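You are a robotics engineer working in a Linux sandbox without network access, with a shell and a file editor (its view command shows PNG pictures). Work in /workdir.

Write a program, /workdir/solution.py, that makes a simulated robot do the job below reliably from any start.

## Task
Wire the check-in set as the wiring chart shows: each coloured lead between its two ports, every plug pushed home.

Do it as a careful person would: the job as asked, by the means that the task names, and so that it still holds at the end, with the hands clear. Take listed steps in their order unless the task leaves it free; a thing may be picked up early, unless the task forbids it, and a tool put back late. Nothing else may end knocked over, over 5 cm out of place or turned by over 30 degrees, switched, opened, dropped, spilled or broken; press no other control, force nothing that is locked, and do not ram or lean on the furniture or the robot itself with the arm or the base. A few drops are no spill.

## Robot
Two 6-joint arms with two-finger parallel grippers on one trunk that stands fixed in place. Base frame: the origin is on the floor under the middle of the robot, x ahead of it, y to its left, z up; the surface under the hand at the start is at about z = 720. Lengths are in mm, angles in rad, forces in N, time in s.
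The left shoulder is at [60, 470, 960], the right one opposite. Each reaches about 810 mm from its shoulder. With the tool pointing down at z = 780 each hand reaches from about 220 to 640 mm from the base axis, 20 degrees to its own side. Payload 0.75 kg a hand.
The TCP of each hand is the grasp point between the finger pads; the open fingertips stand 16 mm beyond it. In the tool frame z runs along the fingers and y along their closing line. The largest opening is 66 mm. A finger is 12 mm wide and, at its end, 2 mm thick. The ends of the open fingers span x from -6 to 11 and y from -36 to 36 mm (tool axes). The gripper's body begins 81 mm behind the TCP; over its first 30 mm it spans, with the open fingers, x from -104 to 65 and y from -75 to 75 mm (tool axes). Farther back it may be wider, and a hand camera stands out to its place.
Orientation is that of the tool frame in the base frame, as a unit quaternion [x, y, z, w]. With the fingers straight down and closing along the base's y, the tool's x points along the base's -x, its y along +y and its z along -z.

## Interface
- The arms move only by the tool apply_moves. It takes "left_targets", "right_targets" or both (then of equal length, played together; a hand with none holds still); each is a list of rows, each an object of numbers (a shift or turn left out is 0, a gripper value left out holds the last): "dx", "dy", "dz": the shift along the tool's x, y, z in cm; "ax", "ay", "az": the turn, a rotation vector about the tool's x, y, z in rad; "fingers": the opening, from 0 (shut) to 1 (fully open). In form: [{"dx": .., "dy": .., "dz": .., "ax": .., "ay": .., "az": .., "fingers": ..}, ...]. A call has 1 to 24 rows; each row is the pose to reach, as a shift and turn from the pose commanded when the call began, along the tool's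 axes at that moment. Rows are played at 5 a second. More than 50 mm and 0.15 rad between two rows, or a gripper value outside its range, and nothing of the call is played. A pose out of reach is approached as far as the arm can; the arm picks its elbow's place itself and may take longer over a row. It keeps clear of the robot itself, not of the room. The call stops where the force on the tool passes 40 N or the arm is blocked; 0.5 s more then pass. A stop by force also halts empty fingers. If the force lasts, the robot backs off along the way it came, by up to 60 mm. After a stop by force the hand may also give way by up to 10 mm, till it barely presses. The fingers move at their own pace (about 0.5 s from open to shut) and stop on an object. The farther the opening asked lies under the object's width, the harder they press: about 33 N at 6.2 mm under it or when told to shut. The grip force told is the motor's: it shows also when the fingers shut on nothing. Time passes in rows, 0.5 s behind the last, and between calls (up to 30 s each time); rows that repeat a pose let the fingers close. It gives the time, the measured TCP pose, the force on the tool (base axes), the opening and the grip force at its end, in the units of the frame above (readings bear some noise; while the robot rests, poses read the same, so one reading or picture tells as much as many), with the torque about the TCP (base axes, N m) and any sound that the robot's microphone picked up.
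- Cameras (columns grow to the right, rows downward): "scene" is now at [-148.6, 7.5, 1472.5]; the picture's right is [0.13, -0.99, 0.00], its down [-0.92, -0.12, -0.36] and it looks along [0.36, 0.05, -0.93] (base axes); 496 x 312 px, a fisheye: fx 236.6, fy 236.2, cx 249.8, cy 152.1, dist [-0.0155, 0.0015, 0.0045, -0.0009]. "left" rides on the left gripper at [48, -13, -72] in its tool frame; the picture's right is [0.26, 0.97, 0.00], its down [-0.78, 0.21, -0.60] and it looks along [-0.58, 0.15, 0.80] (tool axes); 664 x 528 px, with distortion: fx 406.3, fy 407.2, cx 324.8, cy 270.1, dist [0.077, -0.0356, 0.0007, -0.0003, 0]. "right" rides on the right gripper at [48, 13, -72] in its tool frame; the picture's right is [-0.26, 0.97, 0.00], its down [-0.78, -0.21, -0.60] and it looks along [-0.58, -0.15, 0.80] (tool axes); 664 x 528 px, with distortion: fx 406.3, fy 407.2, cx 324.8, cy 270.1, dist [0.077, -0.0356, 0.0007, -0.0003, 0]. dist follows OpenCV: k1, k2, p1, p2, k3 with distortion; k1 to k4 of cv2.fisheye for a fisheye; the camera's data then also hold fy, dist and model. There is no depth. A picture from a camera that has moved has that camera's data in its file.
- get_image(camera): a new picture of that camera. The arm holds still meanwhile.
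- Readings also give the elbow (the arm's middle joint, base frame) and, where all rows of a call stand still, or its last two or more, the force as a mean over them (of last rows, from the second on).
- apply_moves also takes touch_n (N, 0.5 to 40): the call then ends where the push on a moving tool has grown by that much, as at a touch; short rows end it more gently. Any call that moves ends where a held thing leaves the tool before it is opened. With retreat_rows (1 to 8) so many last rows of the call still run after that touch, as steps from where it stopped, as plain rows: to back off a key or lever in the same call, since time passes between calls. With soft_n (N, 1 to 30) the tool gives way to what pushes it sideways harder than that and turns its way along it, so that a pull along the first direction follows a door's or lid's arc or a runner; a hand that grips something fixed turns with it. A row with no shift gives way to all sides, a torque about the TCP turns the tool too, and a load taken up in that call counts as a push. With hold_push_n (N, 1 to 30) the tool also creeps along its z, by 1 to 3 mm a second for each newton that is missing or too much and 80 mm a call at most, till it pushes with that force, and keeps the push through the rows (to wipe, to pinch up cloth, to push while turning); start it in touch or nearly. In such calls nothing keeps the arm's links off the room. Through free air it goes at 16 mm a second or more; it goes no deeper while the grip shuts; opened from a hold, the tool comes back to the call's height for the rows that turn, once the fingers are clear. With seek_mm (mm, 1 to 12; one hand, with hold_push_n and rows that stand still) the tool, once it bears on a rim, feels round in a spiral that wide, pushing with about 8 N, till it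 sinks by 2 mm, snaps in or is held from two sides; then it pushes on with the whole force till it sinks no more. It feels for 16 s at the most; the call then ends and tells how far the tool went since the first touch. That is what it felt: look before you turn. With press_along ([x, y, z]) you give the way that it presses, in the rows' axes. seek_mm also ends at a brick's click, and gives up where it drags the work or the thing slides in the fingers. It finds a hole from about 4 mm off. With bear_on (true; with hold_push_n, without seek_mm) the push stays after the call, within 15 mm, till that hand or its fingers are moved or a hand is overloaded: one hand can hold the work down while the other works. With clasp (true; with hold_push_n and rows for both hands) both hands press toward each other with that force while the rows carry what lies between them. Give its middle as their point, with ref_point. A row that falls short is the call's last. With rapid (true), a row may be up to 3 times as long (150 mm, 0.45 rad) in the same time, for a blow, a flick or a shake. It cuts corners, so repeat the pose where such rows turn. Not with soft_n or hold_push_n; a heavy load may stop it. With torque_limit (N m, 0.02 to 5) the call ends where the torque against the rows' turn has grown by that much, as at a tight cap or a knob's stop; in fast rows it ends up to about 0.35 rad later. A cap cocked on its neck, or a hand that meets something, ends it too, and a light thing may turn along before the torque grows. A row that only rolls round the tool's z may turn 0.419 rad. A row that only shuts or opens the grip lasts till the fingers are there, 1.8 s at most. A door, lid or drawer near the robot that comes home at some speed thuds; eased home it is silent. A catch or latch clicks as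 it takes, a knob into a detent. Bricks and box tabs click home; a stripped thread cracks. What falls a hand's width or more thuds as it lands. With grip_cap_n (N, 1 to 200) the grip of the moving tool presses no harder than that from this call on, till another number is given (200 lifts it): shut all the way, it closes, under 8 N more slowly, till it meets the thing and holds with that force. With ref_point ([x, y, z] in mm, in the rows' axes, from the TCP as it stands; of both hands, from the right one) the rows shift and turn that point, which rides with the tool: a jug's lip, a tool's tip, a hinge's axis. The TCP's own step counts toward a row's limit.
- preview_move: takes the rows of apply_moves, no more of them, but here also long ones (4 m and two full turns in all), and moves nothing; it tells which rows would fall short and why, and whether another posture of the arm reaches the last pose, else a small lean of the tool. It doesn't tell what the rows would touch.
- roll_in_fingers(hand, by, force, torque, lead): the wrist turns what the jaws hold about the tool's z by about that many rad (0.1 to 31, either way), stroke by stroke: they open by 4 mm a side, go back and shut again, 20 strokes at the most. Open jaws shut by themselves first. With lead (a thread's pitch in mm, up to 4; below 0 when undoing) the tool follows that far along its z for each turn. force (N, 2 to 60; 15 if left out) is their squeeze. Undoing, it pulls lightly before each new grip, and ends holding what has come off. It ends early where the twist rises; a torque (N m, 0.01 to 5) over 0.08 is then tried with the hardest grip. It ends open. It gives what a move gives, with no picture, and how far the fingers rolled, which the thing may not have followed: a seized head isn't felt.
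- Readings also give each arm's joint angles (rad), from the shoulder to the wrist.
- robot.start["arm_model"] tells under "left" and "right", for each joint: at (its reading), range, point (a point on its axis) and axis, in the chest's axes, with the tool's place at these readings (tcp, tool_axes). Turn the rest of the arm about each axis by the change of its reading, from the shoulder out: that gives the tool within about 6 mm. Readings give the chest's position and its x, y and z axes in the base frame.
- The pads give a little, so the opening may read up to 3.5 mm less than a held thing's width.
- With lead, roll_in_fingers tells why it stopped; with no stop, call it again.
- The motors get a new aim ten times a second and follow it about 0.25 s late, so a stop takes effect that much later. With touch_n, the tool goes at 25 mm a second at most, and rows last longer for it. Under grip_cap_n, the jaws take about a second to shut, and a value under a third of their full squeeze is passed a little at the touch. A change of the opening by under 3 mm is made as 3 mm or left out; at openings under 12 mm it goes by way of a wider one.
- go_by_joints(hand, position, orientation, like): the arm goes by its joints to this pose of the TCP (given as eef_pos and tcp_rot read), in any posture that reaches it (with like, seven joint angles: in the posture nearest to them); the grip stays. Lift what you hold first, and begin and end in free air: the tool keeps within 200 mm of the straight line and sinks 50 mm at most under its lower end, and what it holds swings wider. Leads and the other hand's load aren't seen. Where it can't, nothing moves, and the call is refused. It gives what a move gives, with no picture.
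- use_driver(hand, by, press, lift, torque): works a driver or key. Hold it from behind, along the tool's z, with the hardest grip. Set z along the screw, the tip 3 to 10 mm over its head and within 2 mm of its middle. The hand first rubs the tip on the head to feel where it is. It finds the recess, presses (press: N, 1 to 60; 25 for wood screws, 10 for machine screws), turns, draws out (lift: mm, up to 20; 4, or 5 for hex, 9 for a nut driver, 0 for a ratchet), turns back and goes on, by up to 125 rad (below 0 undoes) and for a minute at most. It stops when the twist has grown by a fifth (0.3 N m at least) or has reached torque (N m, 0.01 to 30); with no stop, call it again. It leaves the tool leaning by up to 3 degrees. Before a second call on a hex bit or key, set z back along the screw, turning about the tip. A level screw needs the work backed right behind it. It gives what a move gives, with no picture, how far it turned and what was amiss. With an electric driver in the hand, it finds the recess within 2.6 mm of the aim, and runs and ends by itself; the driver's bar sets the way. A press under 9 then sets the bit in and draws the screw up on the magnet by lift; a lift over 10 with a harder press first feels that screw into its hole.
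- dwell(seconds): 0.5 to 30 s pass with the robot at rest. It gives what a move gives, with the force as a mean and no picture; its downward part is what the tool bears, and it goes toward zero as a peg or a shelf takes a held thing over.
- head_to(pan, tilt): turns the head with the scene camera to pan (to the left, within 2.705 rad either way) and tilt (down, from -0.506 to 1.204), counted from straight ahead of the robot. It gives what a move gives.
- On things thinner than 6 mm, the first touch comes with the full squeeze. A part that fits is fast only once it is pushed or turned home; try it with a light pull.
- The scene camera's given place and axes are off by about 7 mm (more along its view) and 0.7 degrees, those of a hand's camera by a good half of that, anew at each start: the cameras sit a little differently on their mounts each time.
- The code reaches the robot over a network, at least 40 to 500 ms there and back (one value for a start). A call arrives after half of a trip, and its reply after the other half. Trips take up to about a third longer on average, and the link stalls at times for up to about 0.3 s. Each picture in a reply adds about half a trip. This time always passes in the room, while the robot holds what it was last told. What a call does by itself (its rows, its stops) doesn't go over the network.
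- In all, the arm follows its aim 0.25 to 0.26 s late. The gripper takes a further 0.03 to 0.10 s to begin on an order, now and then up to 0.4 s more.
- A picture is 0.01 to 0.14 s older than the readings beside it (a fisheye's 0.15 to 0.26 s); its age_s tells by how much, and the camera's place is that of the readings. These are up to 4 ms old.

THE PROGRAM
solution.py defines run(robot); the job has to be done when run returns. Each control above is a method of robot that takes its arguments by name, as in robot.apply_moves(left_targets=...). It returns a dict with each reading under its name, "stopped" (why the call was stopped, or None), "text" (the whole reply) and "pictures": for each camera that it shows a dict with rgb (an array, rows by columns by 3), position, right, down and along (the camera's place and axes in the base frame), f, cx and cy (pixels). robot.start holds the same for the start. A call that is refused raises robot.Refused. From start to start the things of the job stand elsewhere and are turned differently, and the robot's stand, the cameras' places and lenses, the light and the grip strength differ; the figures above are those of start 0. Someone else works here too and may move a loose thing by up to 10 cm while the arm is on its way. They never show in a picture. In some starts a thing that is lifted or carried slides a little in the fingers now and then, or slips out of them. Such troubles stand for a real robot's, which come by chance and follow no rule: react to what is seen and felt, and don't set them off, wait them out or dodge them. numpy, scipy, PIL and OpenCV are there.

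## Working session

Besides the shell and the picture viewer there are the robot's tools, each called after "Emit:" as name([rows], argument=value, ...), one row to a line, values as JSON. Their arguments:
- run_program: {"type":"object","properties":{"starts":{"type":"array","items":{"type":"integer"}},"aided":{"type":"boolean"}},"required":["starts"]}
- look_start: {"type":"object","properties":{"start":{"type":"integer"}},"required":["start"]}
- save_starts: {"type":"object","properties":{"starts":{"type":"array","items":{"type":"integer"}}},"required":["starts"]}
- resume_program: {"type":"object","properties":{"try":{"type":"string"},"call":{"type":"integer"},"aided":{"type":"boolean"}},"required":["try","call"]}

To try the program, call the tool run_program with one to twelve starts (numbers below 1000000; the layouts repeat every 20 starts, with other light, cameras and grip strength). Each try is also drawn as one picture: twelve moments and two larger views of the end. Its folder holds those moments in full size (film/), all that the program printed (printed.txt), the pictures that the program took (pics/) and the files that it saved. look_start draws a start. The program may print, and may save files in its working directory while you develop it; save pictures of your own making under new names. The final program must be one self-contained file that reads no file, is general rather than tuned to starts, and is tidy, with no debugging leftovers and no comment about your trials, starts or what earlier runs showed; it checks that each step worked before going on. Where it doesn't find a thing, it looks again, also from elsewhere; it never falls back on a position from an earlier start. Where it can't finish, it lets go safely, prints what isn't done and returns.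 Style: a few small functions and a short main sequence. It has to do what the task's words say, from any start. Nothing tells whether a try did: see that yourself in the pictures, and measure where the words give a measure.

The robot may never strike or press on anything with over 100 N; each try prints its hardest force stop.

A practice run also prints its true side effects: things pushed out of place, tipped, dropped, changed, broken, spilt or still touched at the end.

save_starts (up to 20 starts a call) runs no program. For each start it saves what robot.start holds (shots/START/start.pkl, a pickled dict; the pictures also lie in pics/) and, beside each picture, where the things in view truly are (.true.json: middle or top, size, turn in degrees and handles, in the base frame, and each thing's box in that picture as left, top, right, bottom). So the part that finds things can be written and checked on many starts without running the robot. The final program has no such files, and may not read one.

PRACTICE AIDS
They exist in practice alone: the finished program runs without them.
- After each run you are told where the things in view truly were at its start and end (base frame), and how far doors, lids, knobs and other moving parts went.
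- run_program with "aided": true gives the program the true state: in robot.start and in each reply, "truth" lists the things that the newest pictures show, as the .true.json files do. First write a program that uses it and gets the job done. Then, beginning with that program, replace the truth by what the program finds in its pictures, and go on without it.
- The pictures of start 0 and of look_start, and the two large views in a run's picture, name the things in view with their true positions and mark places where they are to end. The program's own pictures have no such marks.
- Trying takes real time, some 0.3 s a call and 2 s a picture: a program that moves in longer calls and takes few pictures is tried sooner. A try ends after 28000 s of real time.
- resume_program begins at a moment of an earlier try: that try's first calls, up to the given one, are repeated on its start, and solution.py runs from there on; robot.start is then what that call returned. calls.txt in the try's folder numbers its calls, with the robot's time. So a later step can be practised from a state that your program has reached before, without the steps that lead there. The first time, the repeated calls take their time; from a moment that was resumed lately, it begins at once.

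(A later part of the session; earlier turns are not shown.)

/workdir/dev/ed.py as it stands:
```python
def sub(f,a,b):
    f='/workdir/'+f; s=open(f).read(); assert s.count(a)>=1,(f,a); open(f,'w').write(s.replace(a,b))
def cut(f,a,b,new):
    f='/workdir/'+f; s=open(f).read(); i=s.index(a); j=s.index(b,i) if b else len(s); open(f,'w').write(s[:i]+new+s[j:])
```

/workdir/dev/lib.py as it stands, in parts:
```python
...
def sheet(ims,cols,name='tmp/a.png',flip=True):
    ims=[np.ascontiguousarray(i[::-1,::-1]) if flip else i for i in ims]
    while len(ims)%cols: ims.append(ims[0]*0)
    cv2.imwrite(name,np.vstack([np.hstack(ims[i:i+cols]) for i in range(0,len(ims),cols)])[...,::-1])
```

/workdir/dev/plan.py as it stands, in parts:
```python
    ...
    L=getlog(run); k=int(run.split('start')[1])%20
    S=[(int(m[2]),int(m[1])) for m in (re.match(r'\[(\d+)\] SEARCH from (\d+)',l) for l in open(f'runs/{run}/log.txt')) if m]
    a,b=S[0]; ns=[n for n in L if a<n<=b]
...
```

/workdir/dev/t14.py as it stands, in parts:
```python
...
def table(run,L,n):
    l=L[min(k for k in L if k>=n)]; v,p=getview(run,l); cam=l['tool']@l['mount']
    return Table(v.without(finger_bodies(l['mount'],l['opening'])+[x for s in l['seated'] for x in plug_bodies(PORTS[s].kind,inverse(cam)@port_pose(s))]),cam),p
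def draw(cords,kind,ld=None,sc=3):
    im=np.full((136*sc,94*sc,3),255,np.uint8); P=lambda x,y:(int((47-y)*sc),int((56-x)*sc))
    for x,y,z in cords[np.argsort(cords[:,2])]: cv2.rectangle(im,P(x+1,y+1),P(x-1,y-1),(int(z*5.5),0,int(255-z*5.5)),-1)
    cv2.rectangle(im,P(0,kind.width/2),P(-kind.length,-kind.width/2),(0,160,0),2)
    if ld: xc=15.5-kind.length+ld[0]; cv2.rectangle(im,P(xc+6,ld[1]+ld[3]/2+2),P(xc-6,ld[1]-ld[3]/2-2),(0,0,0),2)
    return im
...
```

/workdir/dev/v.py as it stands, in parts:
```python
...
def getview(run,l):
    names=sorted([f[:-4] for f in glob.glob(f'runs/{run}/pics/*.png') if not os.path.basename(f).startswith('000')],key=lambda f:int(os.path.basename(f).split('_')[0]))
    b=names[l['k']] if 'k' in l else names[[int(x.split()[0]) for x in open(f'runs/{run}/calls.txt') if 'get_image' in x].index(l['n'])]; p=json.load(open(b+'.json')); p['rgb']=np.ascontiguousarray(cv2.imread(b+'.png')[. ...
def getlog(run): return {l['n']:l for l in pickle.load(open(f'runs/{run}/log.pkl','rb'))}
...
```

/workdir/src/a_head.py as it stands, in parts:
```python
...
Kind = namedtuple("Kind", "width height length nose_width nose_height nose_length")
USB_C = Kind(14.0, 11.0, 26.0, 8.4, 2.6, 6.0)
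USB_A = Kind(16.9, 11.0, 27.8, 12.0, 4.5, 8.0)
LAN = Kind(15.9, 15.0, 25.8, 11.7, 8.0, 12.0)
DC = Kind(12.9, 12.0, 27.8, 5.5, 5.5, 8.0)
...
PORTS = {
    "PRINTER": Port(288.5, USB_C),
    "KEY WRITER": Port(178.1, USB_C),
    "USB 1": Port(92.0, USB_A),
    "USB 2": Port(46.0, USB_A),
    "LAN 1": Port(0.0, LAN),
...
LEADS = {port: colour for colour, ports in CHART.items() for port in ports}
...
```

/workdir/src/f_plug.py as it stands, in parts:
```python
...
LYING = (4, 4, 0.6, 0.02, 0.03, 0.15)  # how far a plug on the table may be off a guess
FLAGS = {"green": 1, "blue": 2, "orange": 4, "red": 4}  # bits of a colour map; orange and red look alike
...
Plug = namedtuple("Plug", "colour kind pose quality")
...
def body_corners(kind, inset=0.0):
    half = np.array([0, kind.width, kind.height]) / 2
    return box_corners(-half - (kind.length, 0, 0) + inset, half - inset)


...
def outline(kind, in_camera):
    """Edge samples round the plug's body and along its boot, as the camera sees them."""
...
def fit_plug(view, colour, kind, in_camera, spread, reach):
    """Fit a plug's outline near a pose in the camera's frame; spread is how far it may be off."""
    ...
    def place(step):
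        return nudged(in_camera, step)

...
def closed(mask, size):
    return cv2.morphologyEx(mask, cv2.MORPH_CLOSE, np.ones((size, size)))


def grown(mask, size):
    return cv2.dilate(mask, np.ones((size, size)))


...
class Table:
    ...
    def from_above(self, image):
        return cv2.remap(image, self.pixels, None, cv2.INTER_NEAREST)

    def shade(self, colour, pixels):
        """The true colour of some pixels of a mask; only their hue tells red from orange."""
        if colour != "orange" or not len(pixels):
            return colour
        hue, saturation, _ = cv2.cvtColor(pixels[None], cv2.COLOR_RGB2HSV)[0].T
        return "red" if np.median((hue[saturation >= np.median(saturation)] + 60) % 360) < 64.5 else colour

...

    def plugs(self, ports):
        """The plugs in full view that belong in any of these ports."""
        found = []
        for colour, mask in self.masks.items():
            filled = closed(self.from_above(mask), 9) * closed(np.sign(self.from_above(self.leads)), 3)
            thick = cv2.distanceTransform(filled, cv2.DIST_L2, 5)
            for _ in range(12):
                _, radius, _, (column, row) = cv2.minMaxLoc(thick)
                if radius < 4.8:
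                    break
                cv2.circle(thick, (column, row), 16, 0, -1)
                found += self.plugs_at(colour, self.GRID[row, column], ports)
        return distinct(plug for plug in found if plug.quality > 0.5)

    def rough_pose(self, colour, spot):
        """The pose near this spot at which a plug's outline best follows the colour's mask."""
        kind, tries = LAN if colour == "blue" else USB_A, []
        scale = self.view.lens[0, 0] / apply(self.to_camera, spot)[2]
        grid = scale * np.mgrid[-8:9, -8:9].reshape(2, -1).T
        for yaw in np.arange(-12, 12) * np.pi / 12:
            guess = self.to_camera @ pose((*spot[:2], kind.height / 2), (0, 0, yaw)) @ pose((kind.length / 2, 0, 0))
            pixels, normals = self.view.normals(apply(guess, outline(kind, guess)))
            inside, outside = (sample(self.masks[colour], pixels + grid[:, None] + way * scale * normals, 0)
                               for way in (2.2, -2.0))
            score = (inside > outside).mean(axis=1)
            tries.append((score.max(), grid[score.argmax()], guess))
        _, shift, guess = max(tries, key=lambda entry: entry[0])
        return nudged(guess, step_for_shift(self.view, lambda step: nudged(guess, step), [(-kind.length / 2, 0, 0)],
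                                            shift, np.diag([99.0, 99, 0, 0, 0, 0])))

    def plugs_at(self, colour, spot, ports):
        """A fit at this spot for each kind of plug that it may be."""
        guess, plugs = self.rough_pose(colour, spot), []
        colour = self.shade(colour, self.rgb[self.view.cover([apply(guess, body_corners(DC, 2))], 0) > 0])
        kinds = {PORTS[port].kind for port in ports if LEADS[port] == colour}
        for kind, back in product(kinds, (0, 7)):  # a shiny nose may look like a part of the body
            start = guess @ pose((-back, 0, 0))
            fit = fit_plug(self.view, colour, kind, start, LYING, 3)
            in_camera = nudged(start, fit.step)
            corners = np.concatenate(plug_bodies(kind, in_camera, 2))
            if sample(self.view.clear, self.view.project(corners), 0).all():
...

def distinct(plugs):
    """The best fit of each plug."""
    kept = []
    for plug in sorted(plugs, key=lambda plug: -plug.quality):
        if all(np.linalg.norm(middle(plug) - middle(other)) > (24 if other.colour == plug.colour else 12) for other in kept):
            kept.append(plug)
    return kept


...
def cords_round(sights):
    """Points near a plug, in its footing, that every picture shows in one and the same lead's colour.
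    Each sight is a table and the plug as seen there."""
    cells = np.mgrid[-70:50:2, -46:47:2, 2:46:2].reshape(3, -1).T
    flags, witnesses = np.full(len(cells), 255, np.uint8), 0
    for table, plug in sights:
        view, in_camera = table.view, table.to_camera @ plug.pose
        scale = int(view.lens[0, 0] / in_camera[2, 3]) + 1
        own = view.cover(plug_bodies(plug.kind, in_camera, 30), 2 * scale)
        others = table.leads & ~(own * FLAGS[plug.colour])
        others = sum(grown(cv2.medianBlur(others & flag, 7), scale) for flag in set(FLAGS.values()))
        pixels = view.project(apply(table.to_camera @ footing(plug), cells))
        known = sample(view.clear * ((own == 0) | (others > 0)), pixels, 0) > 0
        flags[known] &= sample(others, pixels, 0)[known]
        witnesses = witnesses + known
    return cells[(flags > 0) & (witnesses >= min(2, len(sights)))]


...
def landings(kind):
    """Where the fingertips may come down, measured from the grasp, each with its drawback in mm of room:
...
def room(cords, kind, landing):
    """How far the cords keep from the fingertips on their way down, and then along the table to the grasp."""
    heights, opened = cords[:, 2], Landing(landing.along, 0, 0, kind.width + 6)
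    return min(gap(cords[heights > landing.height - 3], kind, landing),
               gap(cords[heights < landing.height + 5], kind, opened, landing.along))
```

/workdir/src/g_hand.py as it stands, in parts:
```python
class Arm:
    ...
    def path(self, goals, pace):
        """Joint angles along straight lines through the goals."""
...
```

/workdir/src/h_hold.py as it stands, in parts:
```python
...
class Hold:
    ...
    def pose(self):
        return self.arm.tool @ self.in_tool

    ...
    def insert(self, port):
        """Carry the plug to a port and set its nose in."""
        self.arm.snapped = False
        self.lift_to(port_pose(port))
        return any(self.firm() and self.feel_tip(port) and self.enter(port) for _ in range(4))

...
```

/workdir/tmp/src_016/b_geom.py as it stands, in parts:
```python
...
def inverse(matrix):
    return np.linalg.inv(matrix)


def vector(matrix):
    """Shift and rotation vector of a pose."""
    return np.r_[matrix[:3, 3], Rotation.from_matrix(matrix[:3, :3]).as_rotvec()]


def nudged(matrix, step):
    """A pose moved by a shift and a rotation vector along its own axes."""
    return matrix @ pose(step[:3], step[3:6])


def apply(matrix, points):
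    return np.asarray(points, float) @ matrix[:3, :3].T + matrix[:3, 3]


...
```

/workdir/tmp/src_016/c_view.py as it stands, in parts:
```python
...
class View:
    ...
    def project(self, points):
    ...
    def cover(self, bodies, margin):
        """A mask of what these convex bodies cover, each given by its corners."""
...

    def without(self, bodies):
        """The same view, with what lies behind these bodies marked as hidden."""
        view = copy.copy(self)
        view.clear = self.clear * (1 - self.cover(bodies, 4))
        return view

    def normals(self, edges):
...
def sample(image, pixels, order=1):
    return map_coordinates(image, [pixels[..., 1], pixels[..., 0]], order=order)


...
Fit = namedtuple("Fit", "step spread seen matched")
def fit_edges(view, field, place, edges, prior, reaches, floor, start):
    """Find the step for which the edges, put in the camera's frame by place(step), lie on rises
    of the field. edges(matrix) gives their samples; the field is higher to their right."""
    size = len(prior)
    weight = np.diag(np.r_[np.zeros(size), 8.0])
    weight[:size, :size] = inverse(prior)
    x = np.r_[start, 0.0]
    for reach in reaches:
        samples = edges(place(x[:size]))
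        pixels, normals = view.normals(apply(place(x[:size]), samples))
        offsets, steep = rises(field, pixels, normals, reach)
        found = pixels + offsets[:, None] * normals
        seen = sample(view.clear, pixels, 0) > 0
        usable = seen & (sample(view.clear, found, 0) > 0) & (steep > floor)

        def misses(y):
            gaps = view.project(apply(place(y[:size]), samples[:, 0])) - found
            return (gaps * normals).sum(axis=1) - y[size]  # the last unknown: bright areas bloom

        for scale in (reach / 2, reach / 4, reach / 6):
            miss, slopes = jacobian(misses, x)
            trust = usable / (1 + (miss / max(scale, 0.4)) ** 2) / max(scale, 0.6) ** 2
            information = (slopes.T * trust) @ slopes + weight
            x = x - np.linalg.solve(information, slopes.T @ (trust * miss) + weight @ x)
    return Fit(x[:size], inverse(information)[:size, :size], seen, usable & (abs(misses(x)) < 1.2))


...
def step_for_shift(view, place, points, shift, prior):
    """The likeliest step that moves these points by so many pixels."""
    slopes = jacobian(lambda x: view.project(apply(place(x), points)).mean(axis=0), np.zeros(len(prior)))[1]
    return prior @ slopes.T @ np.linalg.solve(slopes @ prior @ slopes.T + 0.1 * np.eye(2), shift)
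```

```bash
cd /workdir && grep -n "SEARCH" runs/017_start27/log.txt | cut -c1-260 | head -14; python3 dev/top.py 017_start27 2 0.9 0 1 4 8 9 10
```

```text
6:[41] SEARCH from 11 [('oA', [-48, -59, 2], 1.0), ('gA', [-86, 241, -13], 1.0), ('oC', [-53, 73, 2], 1.0), ('bLAN', [-22, -24, 2], 1.0), ('rDC', [-9, -243, 6], 0.98), ('rDC', [-25, -112, 7], 0.98), ('bLAN', [-18, -156, 2], 0.97), ('gC', [-57, 371, -13], 0.95)
19:[103] SEARCH from 62 [('oA', [-47, -62, -16], 1.0), ('bLAN', [-22, -24, 2], 1.0), ('rDC', [-9, -243, 6], 1.0), ('rDC', [-25, -112, 6], 1.0), ('oC', [-45, 182, 17], 1.0), ('gA', [-86, 241, -13], 1.0), ('bLAN', [-18, -156, 1], 0.98)]
56:[197] SEARCH from 167 [('oC', [-45, 182, 17], 1.0), ('bLAN', [-22, -24, 2], 1.0), ('rDC', [-9, -243, 6], 1.0), ('oA', [-48, -62, -16], 1.0), ('rDC', [-24, -112, 6], 0.98), ('bLAN', [-18, -156, 1], 0.97), ('gC', [-60, 370, 47], 0.89)]
92:[272] SEARCH from 257 [('oC', [-45, 182, 17], 1.0), ('bLAN', [-22, -24, 2], 1.0), ('oA', [-47, -61, -16], 1.0), ('rDC', [-24, -112, 7], 0.98), ('rDC', [-8, -243, 6], 0.93), ('bLAN', [-18, -157, 1], 0.72)]
105:[308] SEARCH from 293 [('rDC', [-24, -111, 7], 1.0), ('bLAN', [-22, -24, 2], 1.0), ('oA', [-47, -62, -16], 1.0), ('rDC', [-8, -243, 6], 0.98), ('oC', [-45, 182, 17], 0.95), ('bLAN', [-44, -190, -4], 0.73)]
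142:[384] SEARCH from 371 [('oA', [-47, -61, -16], 1.0), ('oC', [-45, 182, 17], 1.0), ('rDC', [-24, -112, 8], 0.98), ('bLAN', [-22, -24, 2], 0.97), ('bLAN', [-44, -190, -5], 0.95)]
178:[458] SEARCH from 445 [('oA', [-47, -62, -16], 1.0), ('bLAN', [-22, -24, 2], 0.98), ('bLAN', [-41, -191, -14], 0.93), ('oC', [-45, 182, 17], 0.91)]
216:[531] SEARCH from 520 [('oA', [-47, -62, -19], 0.95), ('bLAN', [-41, -191, -14], 0.93), ('bLAN', [-22, -24, -1], 0.92)]
252:[597] SEARCH from 591 [('oA', [-48, -62, -19], 1.0), ('bLAN', [-47, -24, 179], 0.98)]
290:[692] SEARCH from 660 []
294:[728] SEARCH from 694 []
298:[764] SEARCH from 730 []
302:[800] SEARCH from 766 []
306:[834] SEARCH from 802 []
```

View /workdir/tmp/a.png

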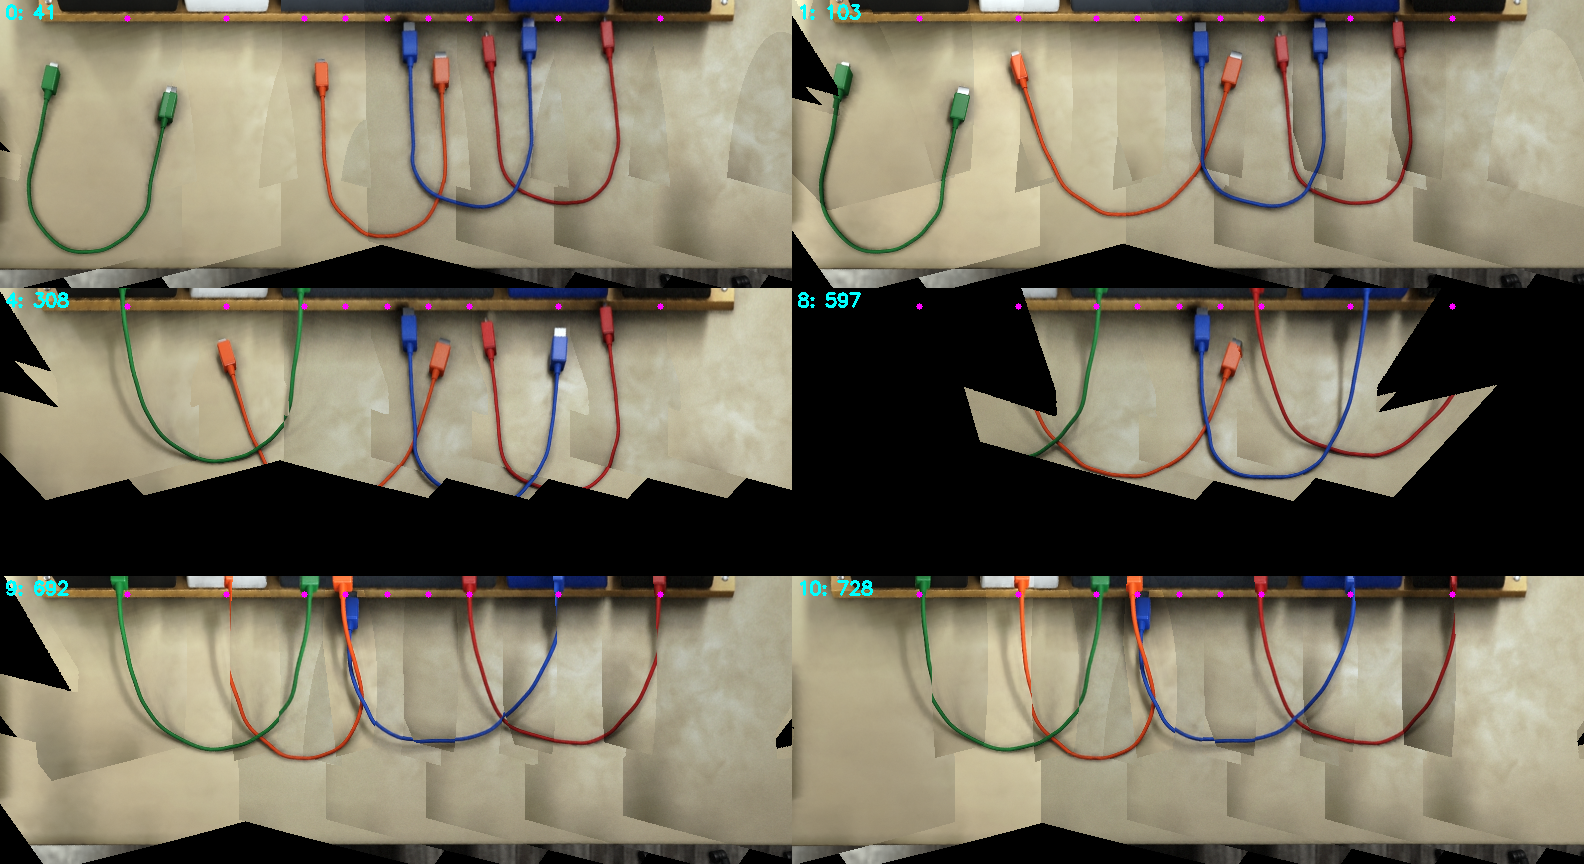

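```bash
cd /workdir && python3 dev/t21.py 8 017_start27:660:770:-35:35:blue:16 017_start28:722:790:-27:-70:orange:16 017_start26:11:45:-35:368:green:4 017_start26:705:800:-35:368:green:4
```

```text
(no output)
```

View /workdir/tmp/a.png

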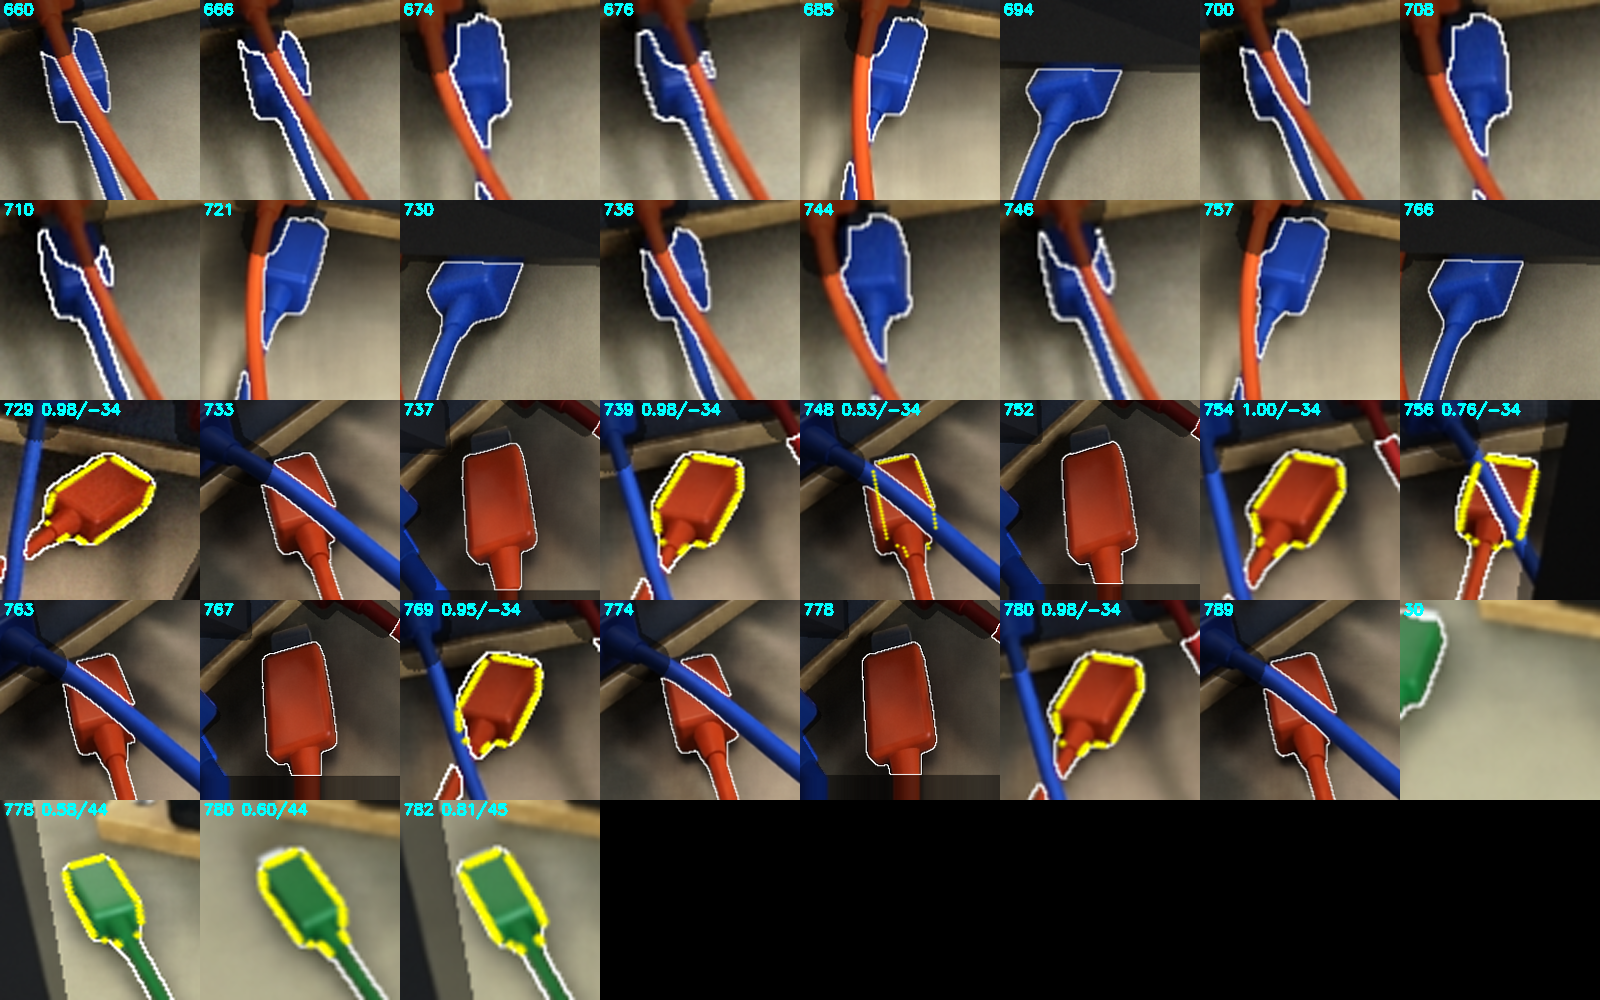

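```bash
cd /workdir && cp -r src tmp/src_017 && cat dev/lib.py && cat > tmp/e1.py <<'EOF'
import sys; sys.path.insert(0,'dev')
from ed import *
sub('src/c_view.py','''    def without(self, bodies):
        """The same view, with what lies behind these bodies marked as hidden."""
        view = copy.copy(self)
        view.clear = self.clear * (1 - self.cover(bodies, 4))
        return view
''','''    def hiding(self, mask):
        """The same view, with these pixels marked as hidden."""
        view = copy.copy(self)
        view.clear = self.clear * (mask == 0)
        return view

    def without(self, bodies):
        return self.hiding(self.cover(bodies, 4))

    def scale(self, points):
        """Pixels to the mm at these points."""
        return self.lens[0, 0] / points[..., 2]
''')
sub('src/c_view.py','''    return Fit(x[:size], inverse(information)[:size, :size], seen, usable & (abs(misses(x)) < 1.2))
''','''    tolerance = np.maximum(1.2, 0.4 * view.scale(apply(place(x[:size]), samples[:, 0])))
    return Fit(x[:size], inverse(information)[:size, :size], seen, usable & (abs(misses(x)) < tolerance))
''')
cut('src/f_plug.py','    def plugs(self, ports):','def distinct(','''    def plugs(self, ports):
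        """The plugs in view that belong in any of these ports."""
        found = []
        for colour, mask in self.masks.items():
            view = self.view_of(colour)
            filled = closed(self.from_above(mask), 9) * closed(np.sign(self.from_above(self.leads)), 3)
            thick = cv2.distanceTransform(filled, cv2.DIST_L2, 5)
            for _ in range(12):
                _, radius, _, (column, row) = cv2.minMaxLoc(thick)
                if radius < 4.8:
                    break
                cv2.circle(thick, (column, row), 16, 0, -1)
                found += self.plugs_at(view, colour, self.GRID[row, column], ports)
        return distinct(plug for plug in found if plug.quality > 0.55 and plug.pose[0, 3] < 0)

    def view_of(self, colour):
        """The view, with the leads of other colours marked as hidden."""
        return self.view.hiding(grown(cv2.medianBlur(np.sign(self.leads & (7 - FLAGS[colour])), 3), 5))

    def rough_pose(self, view, colour, spot):
        """The pose near this spot at which a plug's outline and cord best follow the colour's mask."""
        kind, mask, tries = LAN if colour == "blue" else USB_A, self.masks[colour], []
        scale = view.scale(apply(self.to_camera, spot))
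        grid = scale * np.mgrid[-8:9, -8:9].reshape(2, -1).T[:, None]
        axis = [(x, 0, 0) for gap in (15, 18, 21) for x in (-kind.length - gap, gap)]
        for yaw in np.arange(-12, 12) * np.pi / 12:
            guess = self.to_camera @ pose((*spot[:2], kind.height / 2), (0, 0, yaw)) @ pose((kind.length / 2, 0, 0))
            pixels, normals = view.normals(apply(guess, outline(kind, guess)))
            inside, outside = (pixels + grid + way * scale * normals for way in (2.2, -2.0))
            shown = sample(view.clear, inside, 0) * sample(view.clear, outside, 0)
            score = np.where(shown, sample(mask, inside, 0) > sample(mask, outside, 0), 0.4).mean(axis=1)
            score += sample(mask, view.project(apply(guess, axis)) + grid, 0) @ np.tile((0.04, -0.04), 3)
            tries.append((score.max(), grid[score.argmax(), 0], guess))
        _, shift, guess = max(tries, key=lambda entry: entry[0])
        return nudged(guess, step_for_shift(view, lambda step: nudged(guess, step), [(-kind.length / 2, 0, 0)],
                                            shift, np.diag([99.0, 99, 0, 0, 0, 0])))

    def plugs_at(self, view, colour, spot, ports):
        """A fit at this spot for each kind of plug that it may be."""
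        guess, plugs = self.rough_pose(view, colour, spot), []
        body = view.cover([apply(guess, body_corners(DC, 2))], 0) * self.masks[colour]
        colour = self.shade(colour, self.rgb[body > 0])
        kinds = {PORTS[port].kind for port in ports if LEADS[port] == colour}
        for kind, back in product(kinds, (0, 7)):  # a shiny nose may look like a part of the body
            start = guess @ pose((-back, 0, 0))
            fit = fit_plug(view, colour, kind, start, LYING, 3)
            quality = fit.matched.mean() / (0.5 + 0.5 * fit.seen.mean())
            plugs.append(Plug(colour, kind, inverse(self.to_camera) @ nudged(start, fit.step), quality))
        return plugs


''')
sub('src/f_plug.py','scale = int(view.lens[0, 0] / in_camera[2, 3]) + 1','scale = int(view.scale(in_camera[:3, 3])) + 1')
EOF
python3 tmp/e1.py && python3 dev/build.py && python3 dev/t21.py 8 017_start27:660:770:-35:35:blue:16 017_start28:722:790:-27:-70:orange:16 017_start26:11:45:-35:368:green:4 017_start26:705:800:-35:368:green:4  017_start27:590:597:-35:-24:blue:4
```

```text
import glob, pickle, os
_here=os.path.dirname(os.path.abspath(__file__))
for _f in sorted(glob.glob(_here+'/../src/*.py')): exec(compile(open(_f).read(),_f,'exec'))
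np.set_printoptions(suppress=True,precision=2,linewidth=170)
def load(run):
    L=pickle.load(open(f'runs/{run}/log.pkl','rb'))
    for l in L: l['p']=l['r']['pictures'][l['side']]
    return L
def picpose(p):
    T=np.eye(4); T[:3,:3]=Rotation.from_matrix(np.array([p['right'],p['down'],p['along']]).T).as_matrix(); T[:3,3]=p['position']; return T
def readpose(la,side): return pose(la[side+'_eef_pos'],Rotation.from_quat(la[side+'_tcp_rot']).as_rotvec())
def dots(im,px,col=(255,0,0),sc=1):
    for u in px.reshape(-1,2):
        if abs(u).max()<3000: cv2.circle(im,tuple(np.int32(((u+.5)*sc-.5)*8)),int(8*max(1,sc/2.5)),col,-1,cv2.LINE_AA,3)
def sheet(ims,cols,name='tmp/a.png',flip=True):
    ims=[np.ascontiguousarray(i[::-1,::-1]) if flip else i for i in ims]
    while len(ims)%cols: ims.append(ims[0]*0)
    cv2.imwrite(name,np.vstack([np.hstack(ims[i:i+cols]) for i in range(0,len(ims),cols)])[...,::-1])
1329 lines
```

View /workdir/tmp/a.png

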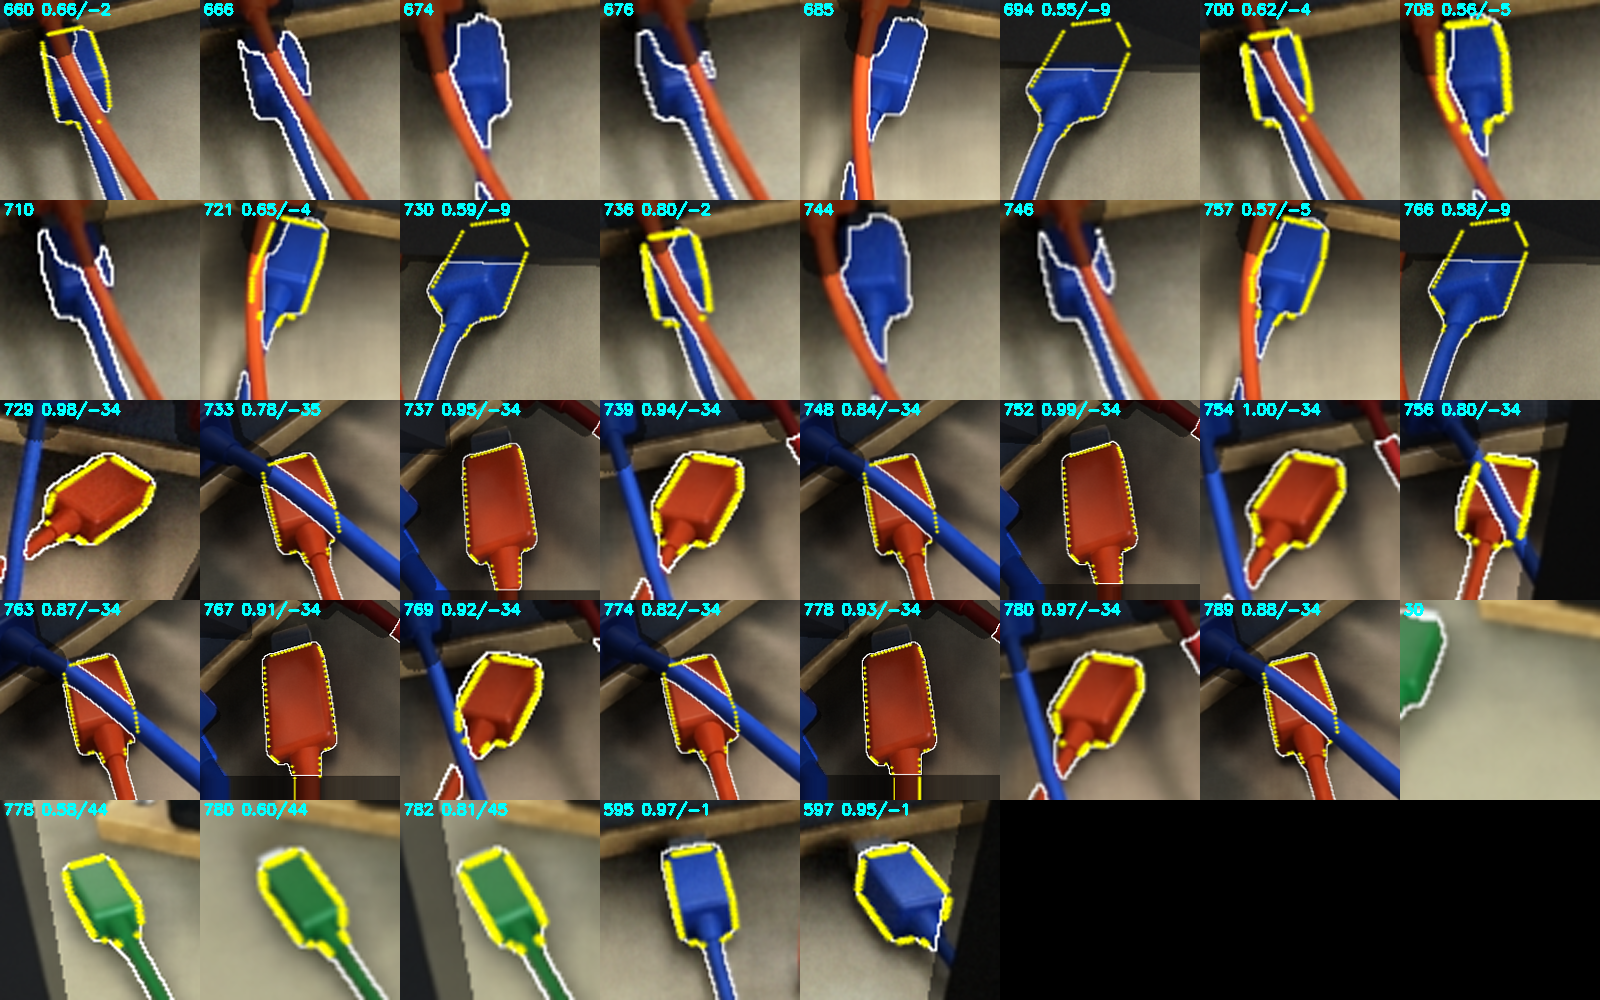

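```bash
cd /workdir && cat > dev/t23.py <<'EOF'
import sys,re,time,ast; sys.path.insert(0,'dev')
from v import *
from t14 import table
NAMES={USB_C:'C',USB_A:'A',LAN:'LAN',DC:'DC'}
# t23.py runs : re-detect every search, print differences from the logged result
t0=time.time(); cnt=0
for run in sys.argv[1:]:
    L=getlog(run)
    for l in open(f'runs/{run}/log.txt'):
        m=re.match(r'\[(\d+)\] SEARCH from (\d+) (.*)',l)
        if not m: continue
        b,a,old=int(m[1]),int(m[2]),ast.literal_eval(m[3]); ns=[n for n in L if a<n<=b]
        if cnt and not old and not os.environ.get('ALL'): continue
        ports=[p for p in LEADS if p not in L[ns[0]]['seated']]
        new=distinct(p for n in ns for p in table(run,L,n)[0].plugs(ports)); cnt+=len(ns)
        new=[(p.colour[0]+NAMES[p.kind],np.r_[p.pose[:2,3],np.degrees(vector(p.pose)[5])].round().astype(int).tolist(),round(float(p.quality),2)) for p in new]
        same=lambda p,q:p[0]==q[0] and np.hypot(*np.subtract(p[1],q[1])[:2])<5 and abs(p[1][2]-q[1][2])<8
        extra=[p for p in new if not any(same(p,q) for q in old)]; lost=[q for q in old if not any(same(p,q) for p in new)]
        if extra or lost or min(p[2] for p in new)<0.7: print(run[4:],a,b,'open',len(ports),'new',len(new),'extra',extra,'lost',lost,'min',min([p[2] for p in new],default=0),flush=True)
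print(cnt,time.time()-t0)
EOF
(timeout 570 python3 dev/t23.py 017_start16 017_start17 017_start18 017_start19 017_start21 017_start23 > tmp/o1.txt 2>&1 &) ; timeout 570 python3 dev/t23.py 017_start26 017_start27 017_start31 017_start32 017_start33 > tmp/o2.txt 2>&1; sleep 20; cat tmp/o1.txt tmp/o2.txt
```

```text
start17 178 191 open 6 new 6 extra [] lost [] min 0.69
start17 697 717 open 1 new 0 extra [] lost [('bLAN', [32, -60, -3], 0.58)] min 0
start18 105 120 open 7 new 7 extra [] lost [] min 0.62
start18 495 504 open 2 new 2 extra [] lost [] min 0.67
start21 103 131 open 7 new 7 extra [] lost [] min 0.68
start21 248 276 open 6 new 6 extra [] lost [] min 0.62
481 148.14086294174194
start26 156 197 open 7 new 7 extra [('gC', [-12, 400, 1], 0.82)] lost [] min 0.82
start26 365 380 open 5 new 5 extra [] lost [] min 0.65
start26 552 591 open 4 new 3 extra [('gC', [-24, 377, 44], 0.67)] lost [] min 0.67
start26 884 888 open 1 new 1 extra [] lost [] min 0.61
start26 890 894 open 1 new 1 extra [] lost [] min 0.67
start27 62 103 open 8 new 8 extra [('gC', [-57, 371, -13], 0.9)] lost [] min 0.9
start27 591 597 open 2 new 2 extra [('bLAN', [-22, -25, -1], 0.97)] lost [('bLAN', [-47, -24, 179], 0.98)] min 0.97
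start31 197 212 open 6 new 6 extra [] lost [] min 0.62
start31 276 291 open 5 new 5 extra [] lost [] min 0.64
start31 526 539 open 3 new 3 extra [] lost [] min 0.6
start32 105 120 open 7 new 7 extra [] lost [] min 0.67
start32 182 197 open 6 new 6 extra [] lost [] min 0.66
start33 106 121 open 7 new 7 extra [] lost [] min 0.65
484 147.19280672073364
```

```bash
cd /workdir && cat dev/t16.py; cat > dev/t24.py <<'EOF'
import sys,re; sys.path.insert(0,'dev')
from v import *
from t14 import table,draw
# t24.py run:n ... : survey pictures after PICK at n, with the cords map and the landing
ims=[]
for spec in sys.argv[1:]:
    run,n=spec.split(':'); n=int(n); L=getlog(run); ns=[k for k in L if k>n]
    end=next(k for k in ns if 'cords' in L[k]); ns=[k for k in ns if k<=end][:3]; l=L[end]
    row=[cv2.resize(getview(run,L[k])[1]['rgb'][::-1,::-1],(342,272),interpolation=cv2.INTER_AREA) for k in ns]
    row+=[row[0]*0]*(3-len(row)); row.append(draw(l['cords'],Kind(*l['plug'][1]),l['landing'],2))
    im=np.ascontiguousarray(np.hstack(row)); cv2.putText(im,spec[4:],(5,18),0,.6,(0,255,255),2); ims.append(im)
    k=Kind(*l['plug'][1]); W=sorted(landings(k),key=lambda w:w[1]-room(l['cords'],k,w[0]))
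    print(spec,[(tuple(np.round(w[0]).astype(int).tolist()),round(room(l['cords'],k,w[0]),1)) for w in W[:4]],'took',l['landing'])
sheet(ims,1,flip=False)
EOF
python3 dev/t24.py 017_start21:178 017_start21:688 017_start23:626 017_start26:701 017_start32:279 017_start18:617
```

```text
import sys; sys.path.insert(0,'dev')
from v import *
from t14 import table
ims=[]
for a in sys.argv[1:]:
    run,n=a.split(':'); L=getlog(run); n=int(n); col,kind,P=L[n]['plug']; kind=Kind(*kind)
    for k in (n-4,n-2,n):
        t,p=table(run,L,k); im=p['rgb'].copy(); im[t.view.clear==0]//=2; c=t.to_camera@P
        dots(im,t.view.project(apply(c,outline(kind,c)[:,0])),(255,255,0),1); print(k,L[k]['m'],L[k]['tool'][:3,3],L[k]['angles'])
        ims.append(cv2.resize(im,None,fx=.75,fy=.75,interpolation=cv2.INTER_AREA))
sheet(ims,3)
017_start21:178 [((0, 0, 0, 29), np.float64(0.0)), ((4, 0, 0, 29), np.float64(0.0)), ((8, 0, 0, 29), np.float64(0.0)), ((12, 0, 0, 29), np.float64(0.0))] took (0, 0, 0, 28.9)
017_start21:688 [((0, 0, 0, 32), np.float64(0.0)), ((4, 0, 0, 32), np.float64(0.0)), ((8, 0, 0, 32), np.float64(0.0)), ((12, 0, 0, 32), np.float64(0.0))] took (0, 0, 0, 31.9)
017_start23:626 [((0, 0, 0, 33), np.float64(0.0)), ((4, 0, 0, 33), np.float64(0.0)), ((8, 0, 0, 33), np.float64(0.0)), ((12, 0, 0, 33), np.float64(0.0))] took (0, 0, 0, 32.9)
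017_start26:701 [((0, 0, 0, 32), np.float64(0.0)), ((4, 0, 0, 32), np.float64(0.0)), ((8, 0, 0, 32), np.float64(0.0)), ((12, 0, 0, 32), np.float64(0.0))] took (0, 0, 0, 31.9)
017_start32:279 [((0, 0, 0, 32), np.float64(0.0)), ((4, 0, 0, 32), np.float64(0.0)), ((8, 0, 0, 32), np.float64(0.0)), ((12, 0, 0, 32), np.float64(0.0))] took (0, 0, 0, 31.9)
017_start18:617 [((0, 0, 0, 29), np.float64(4.3)), ((-4, 0, 0, 29), np.float64(5.0)), ((0, 0, 0, 22), np.float64(4.3)), ((-4, 0, 0, 22), np.float64(5.0))] took (0, 0, 0, 28.9)
```

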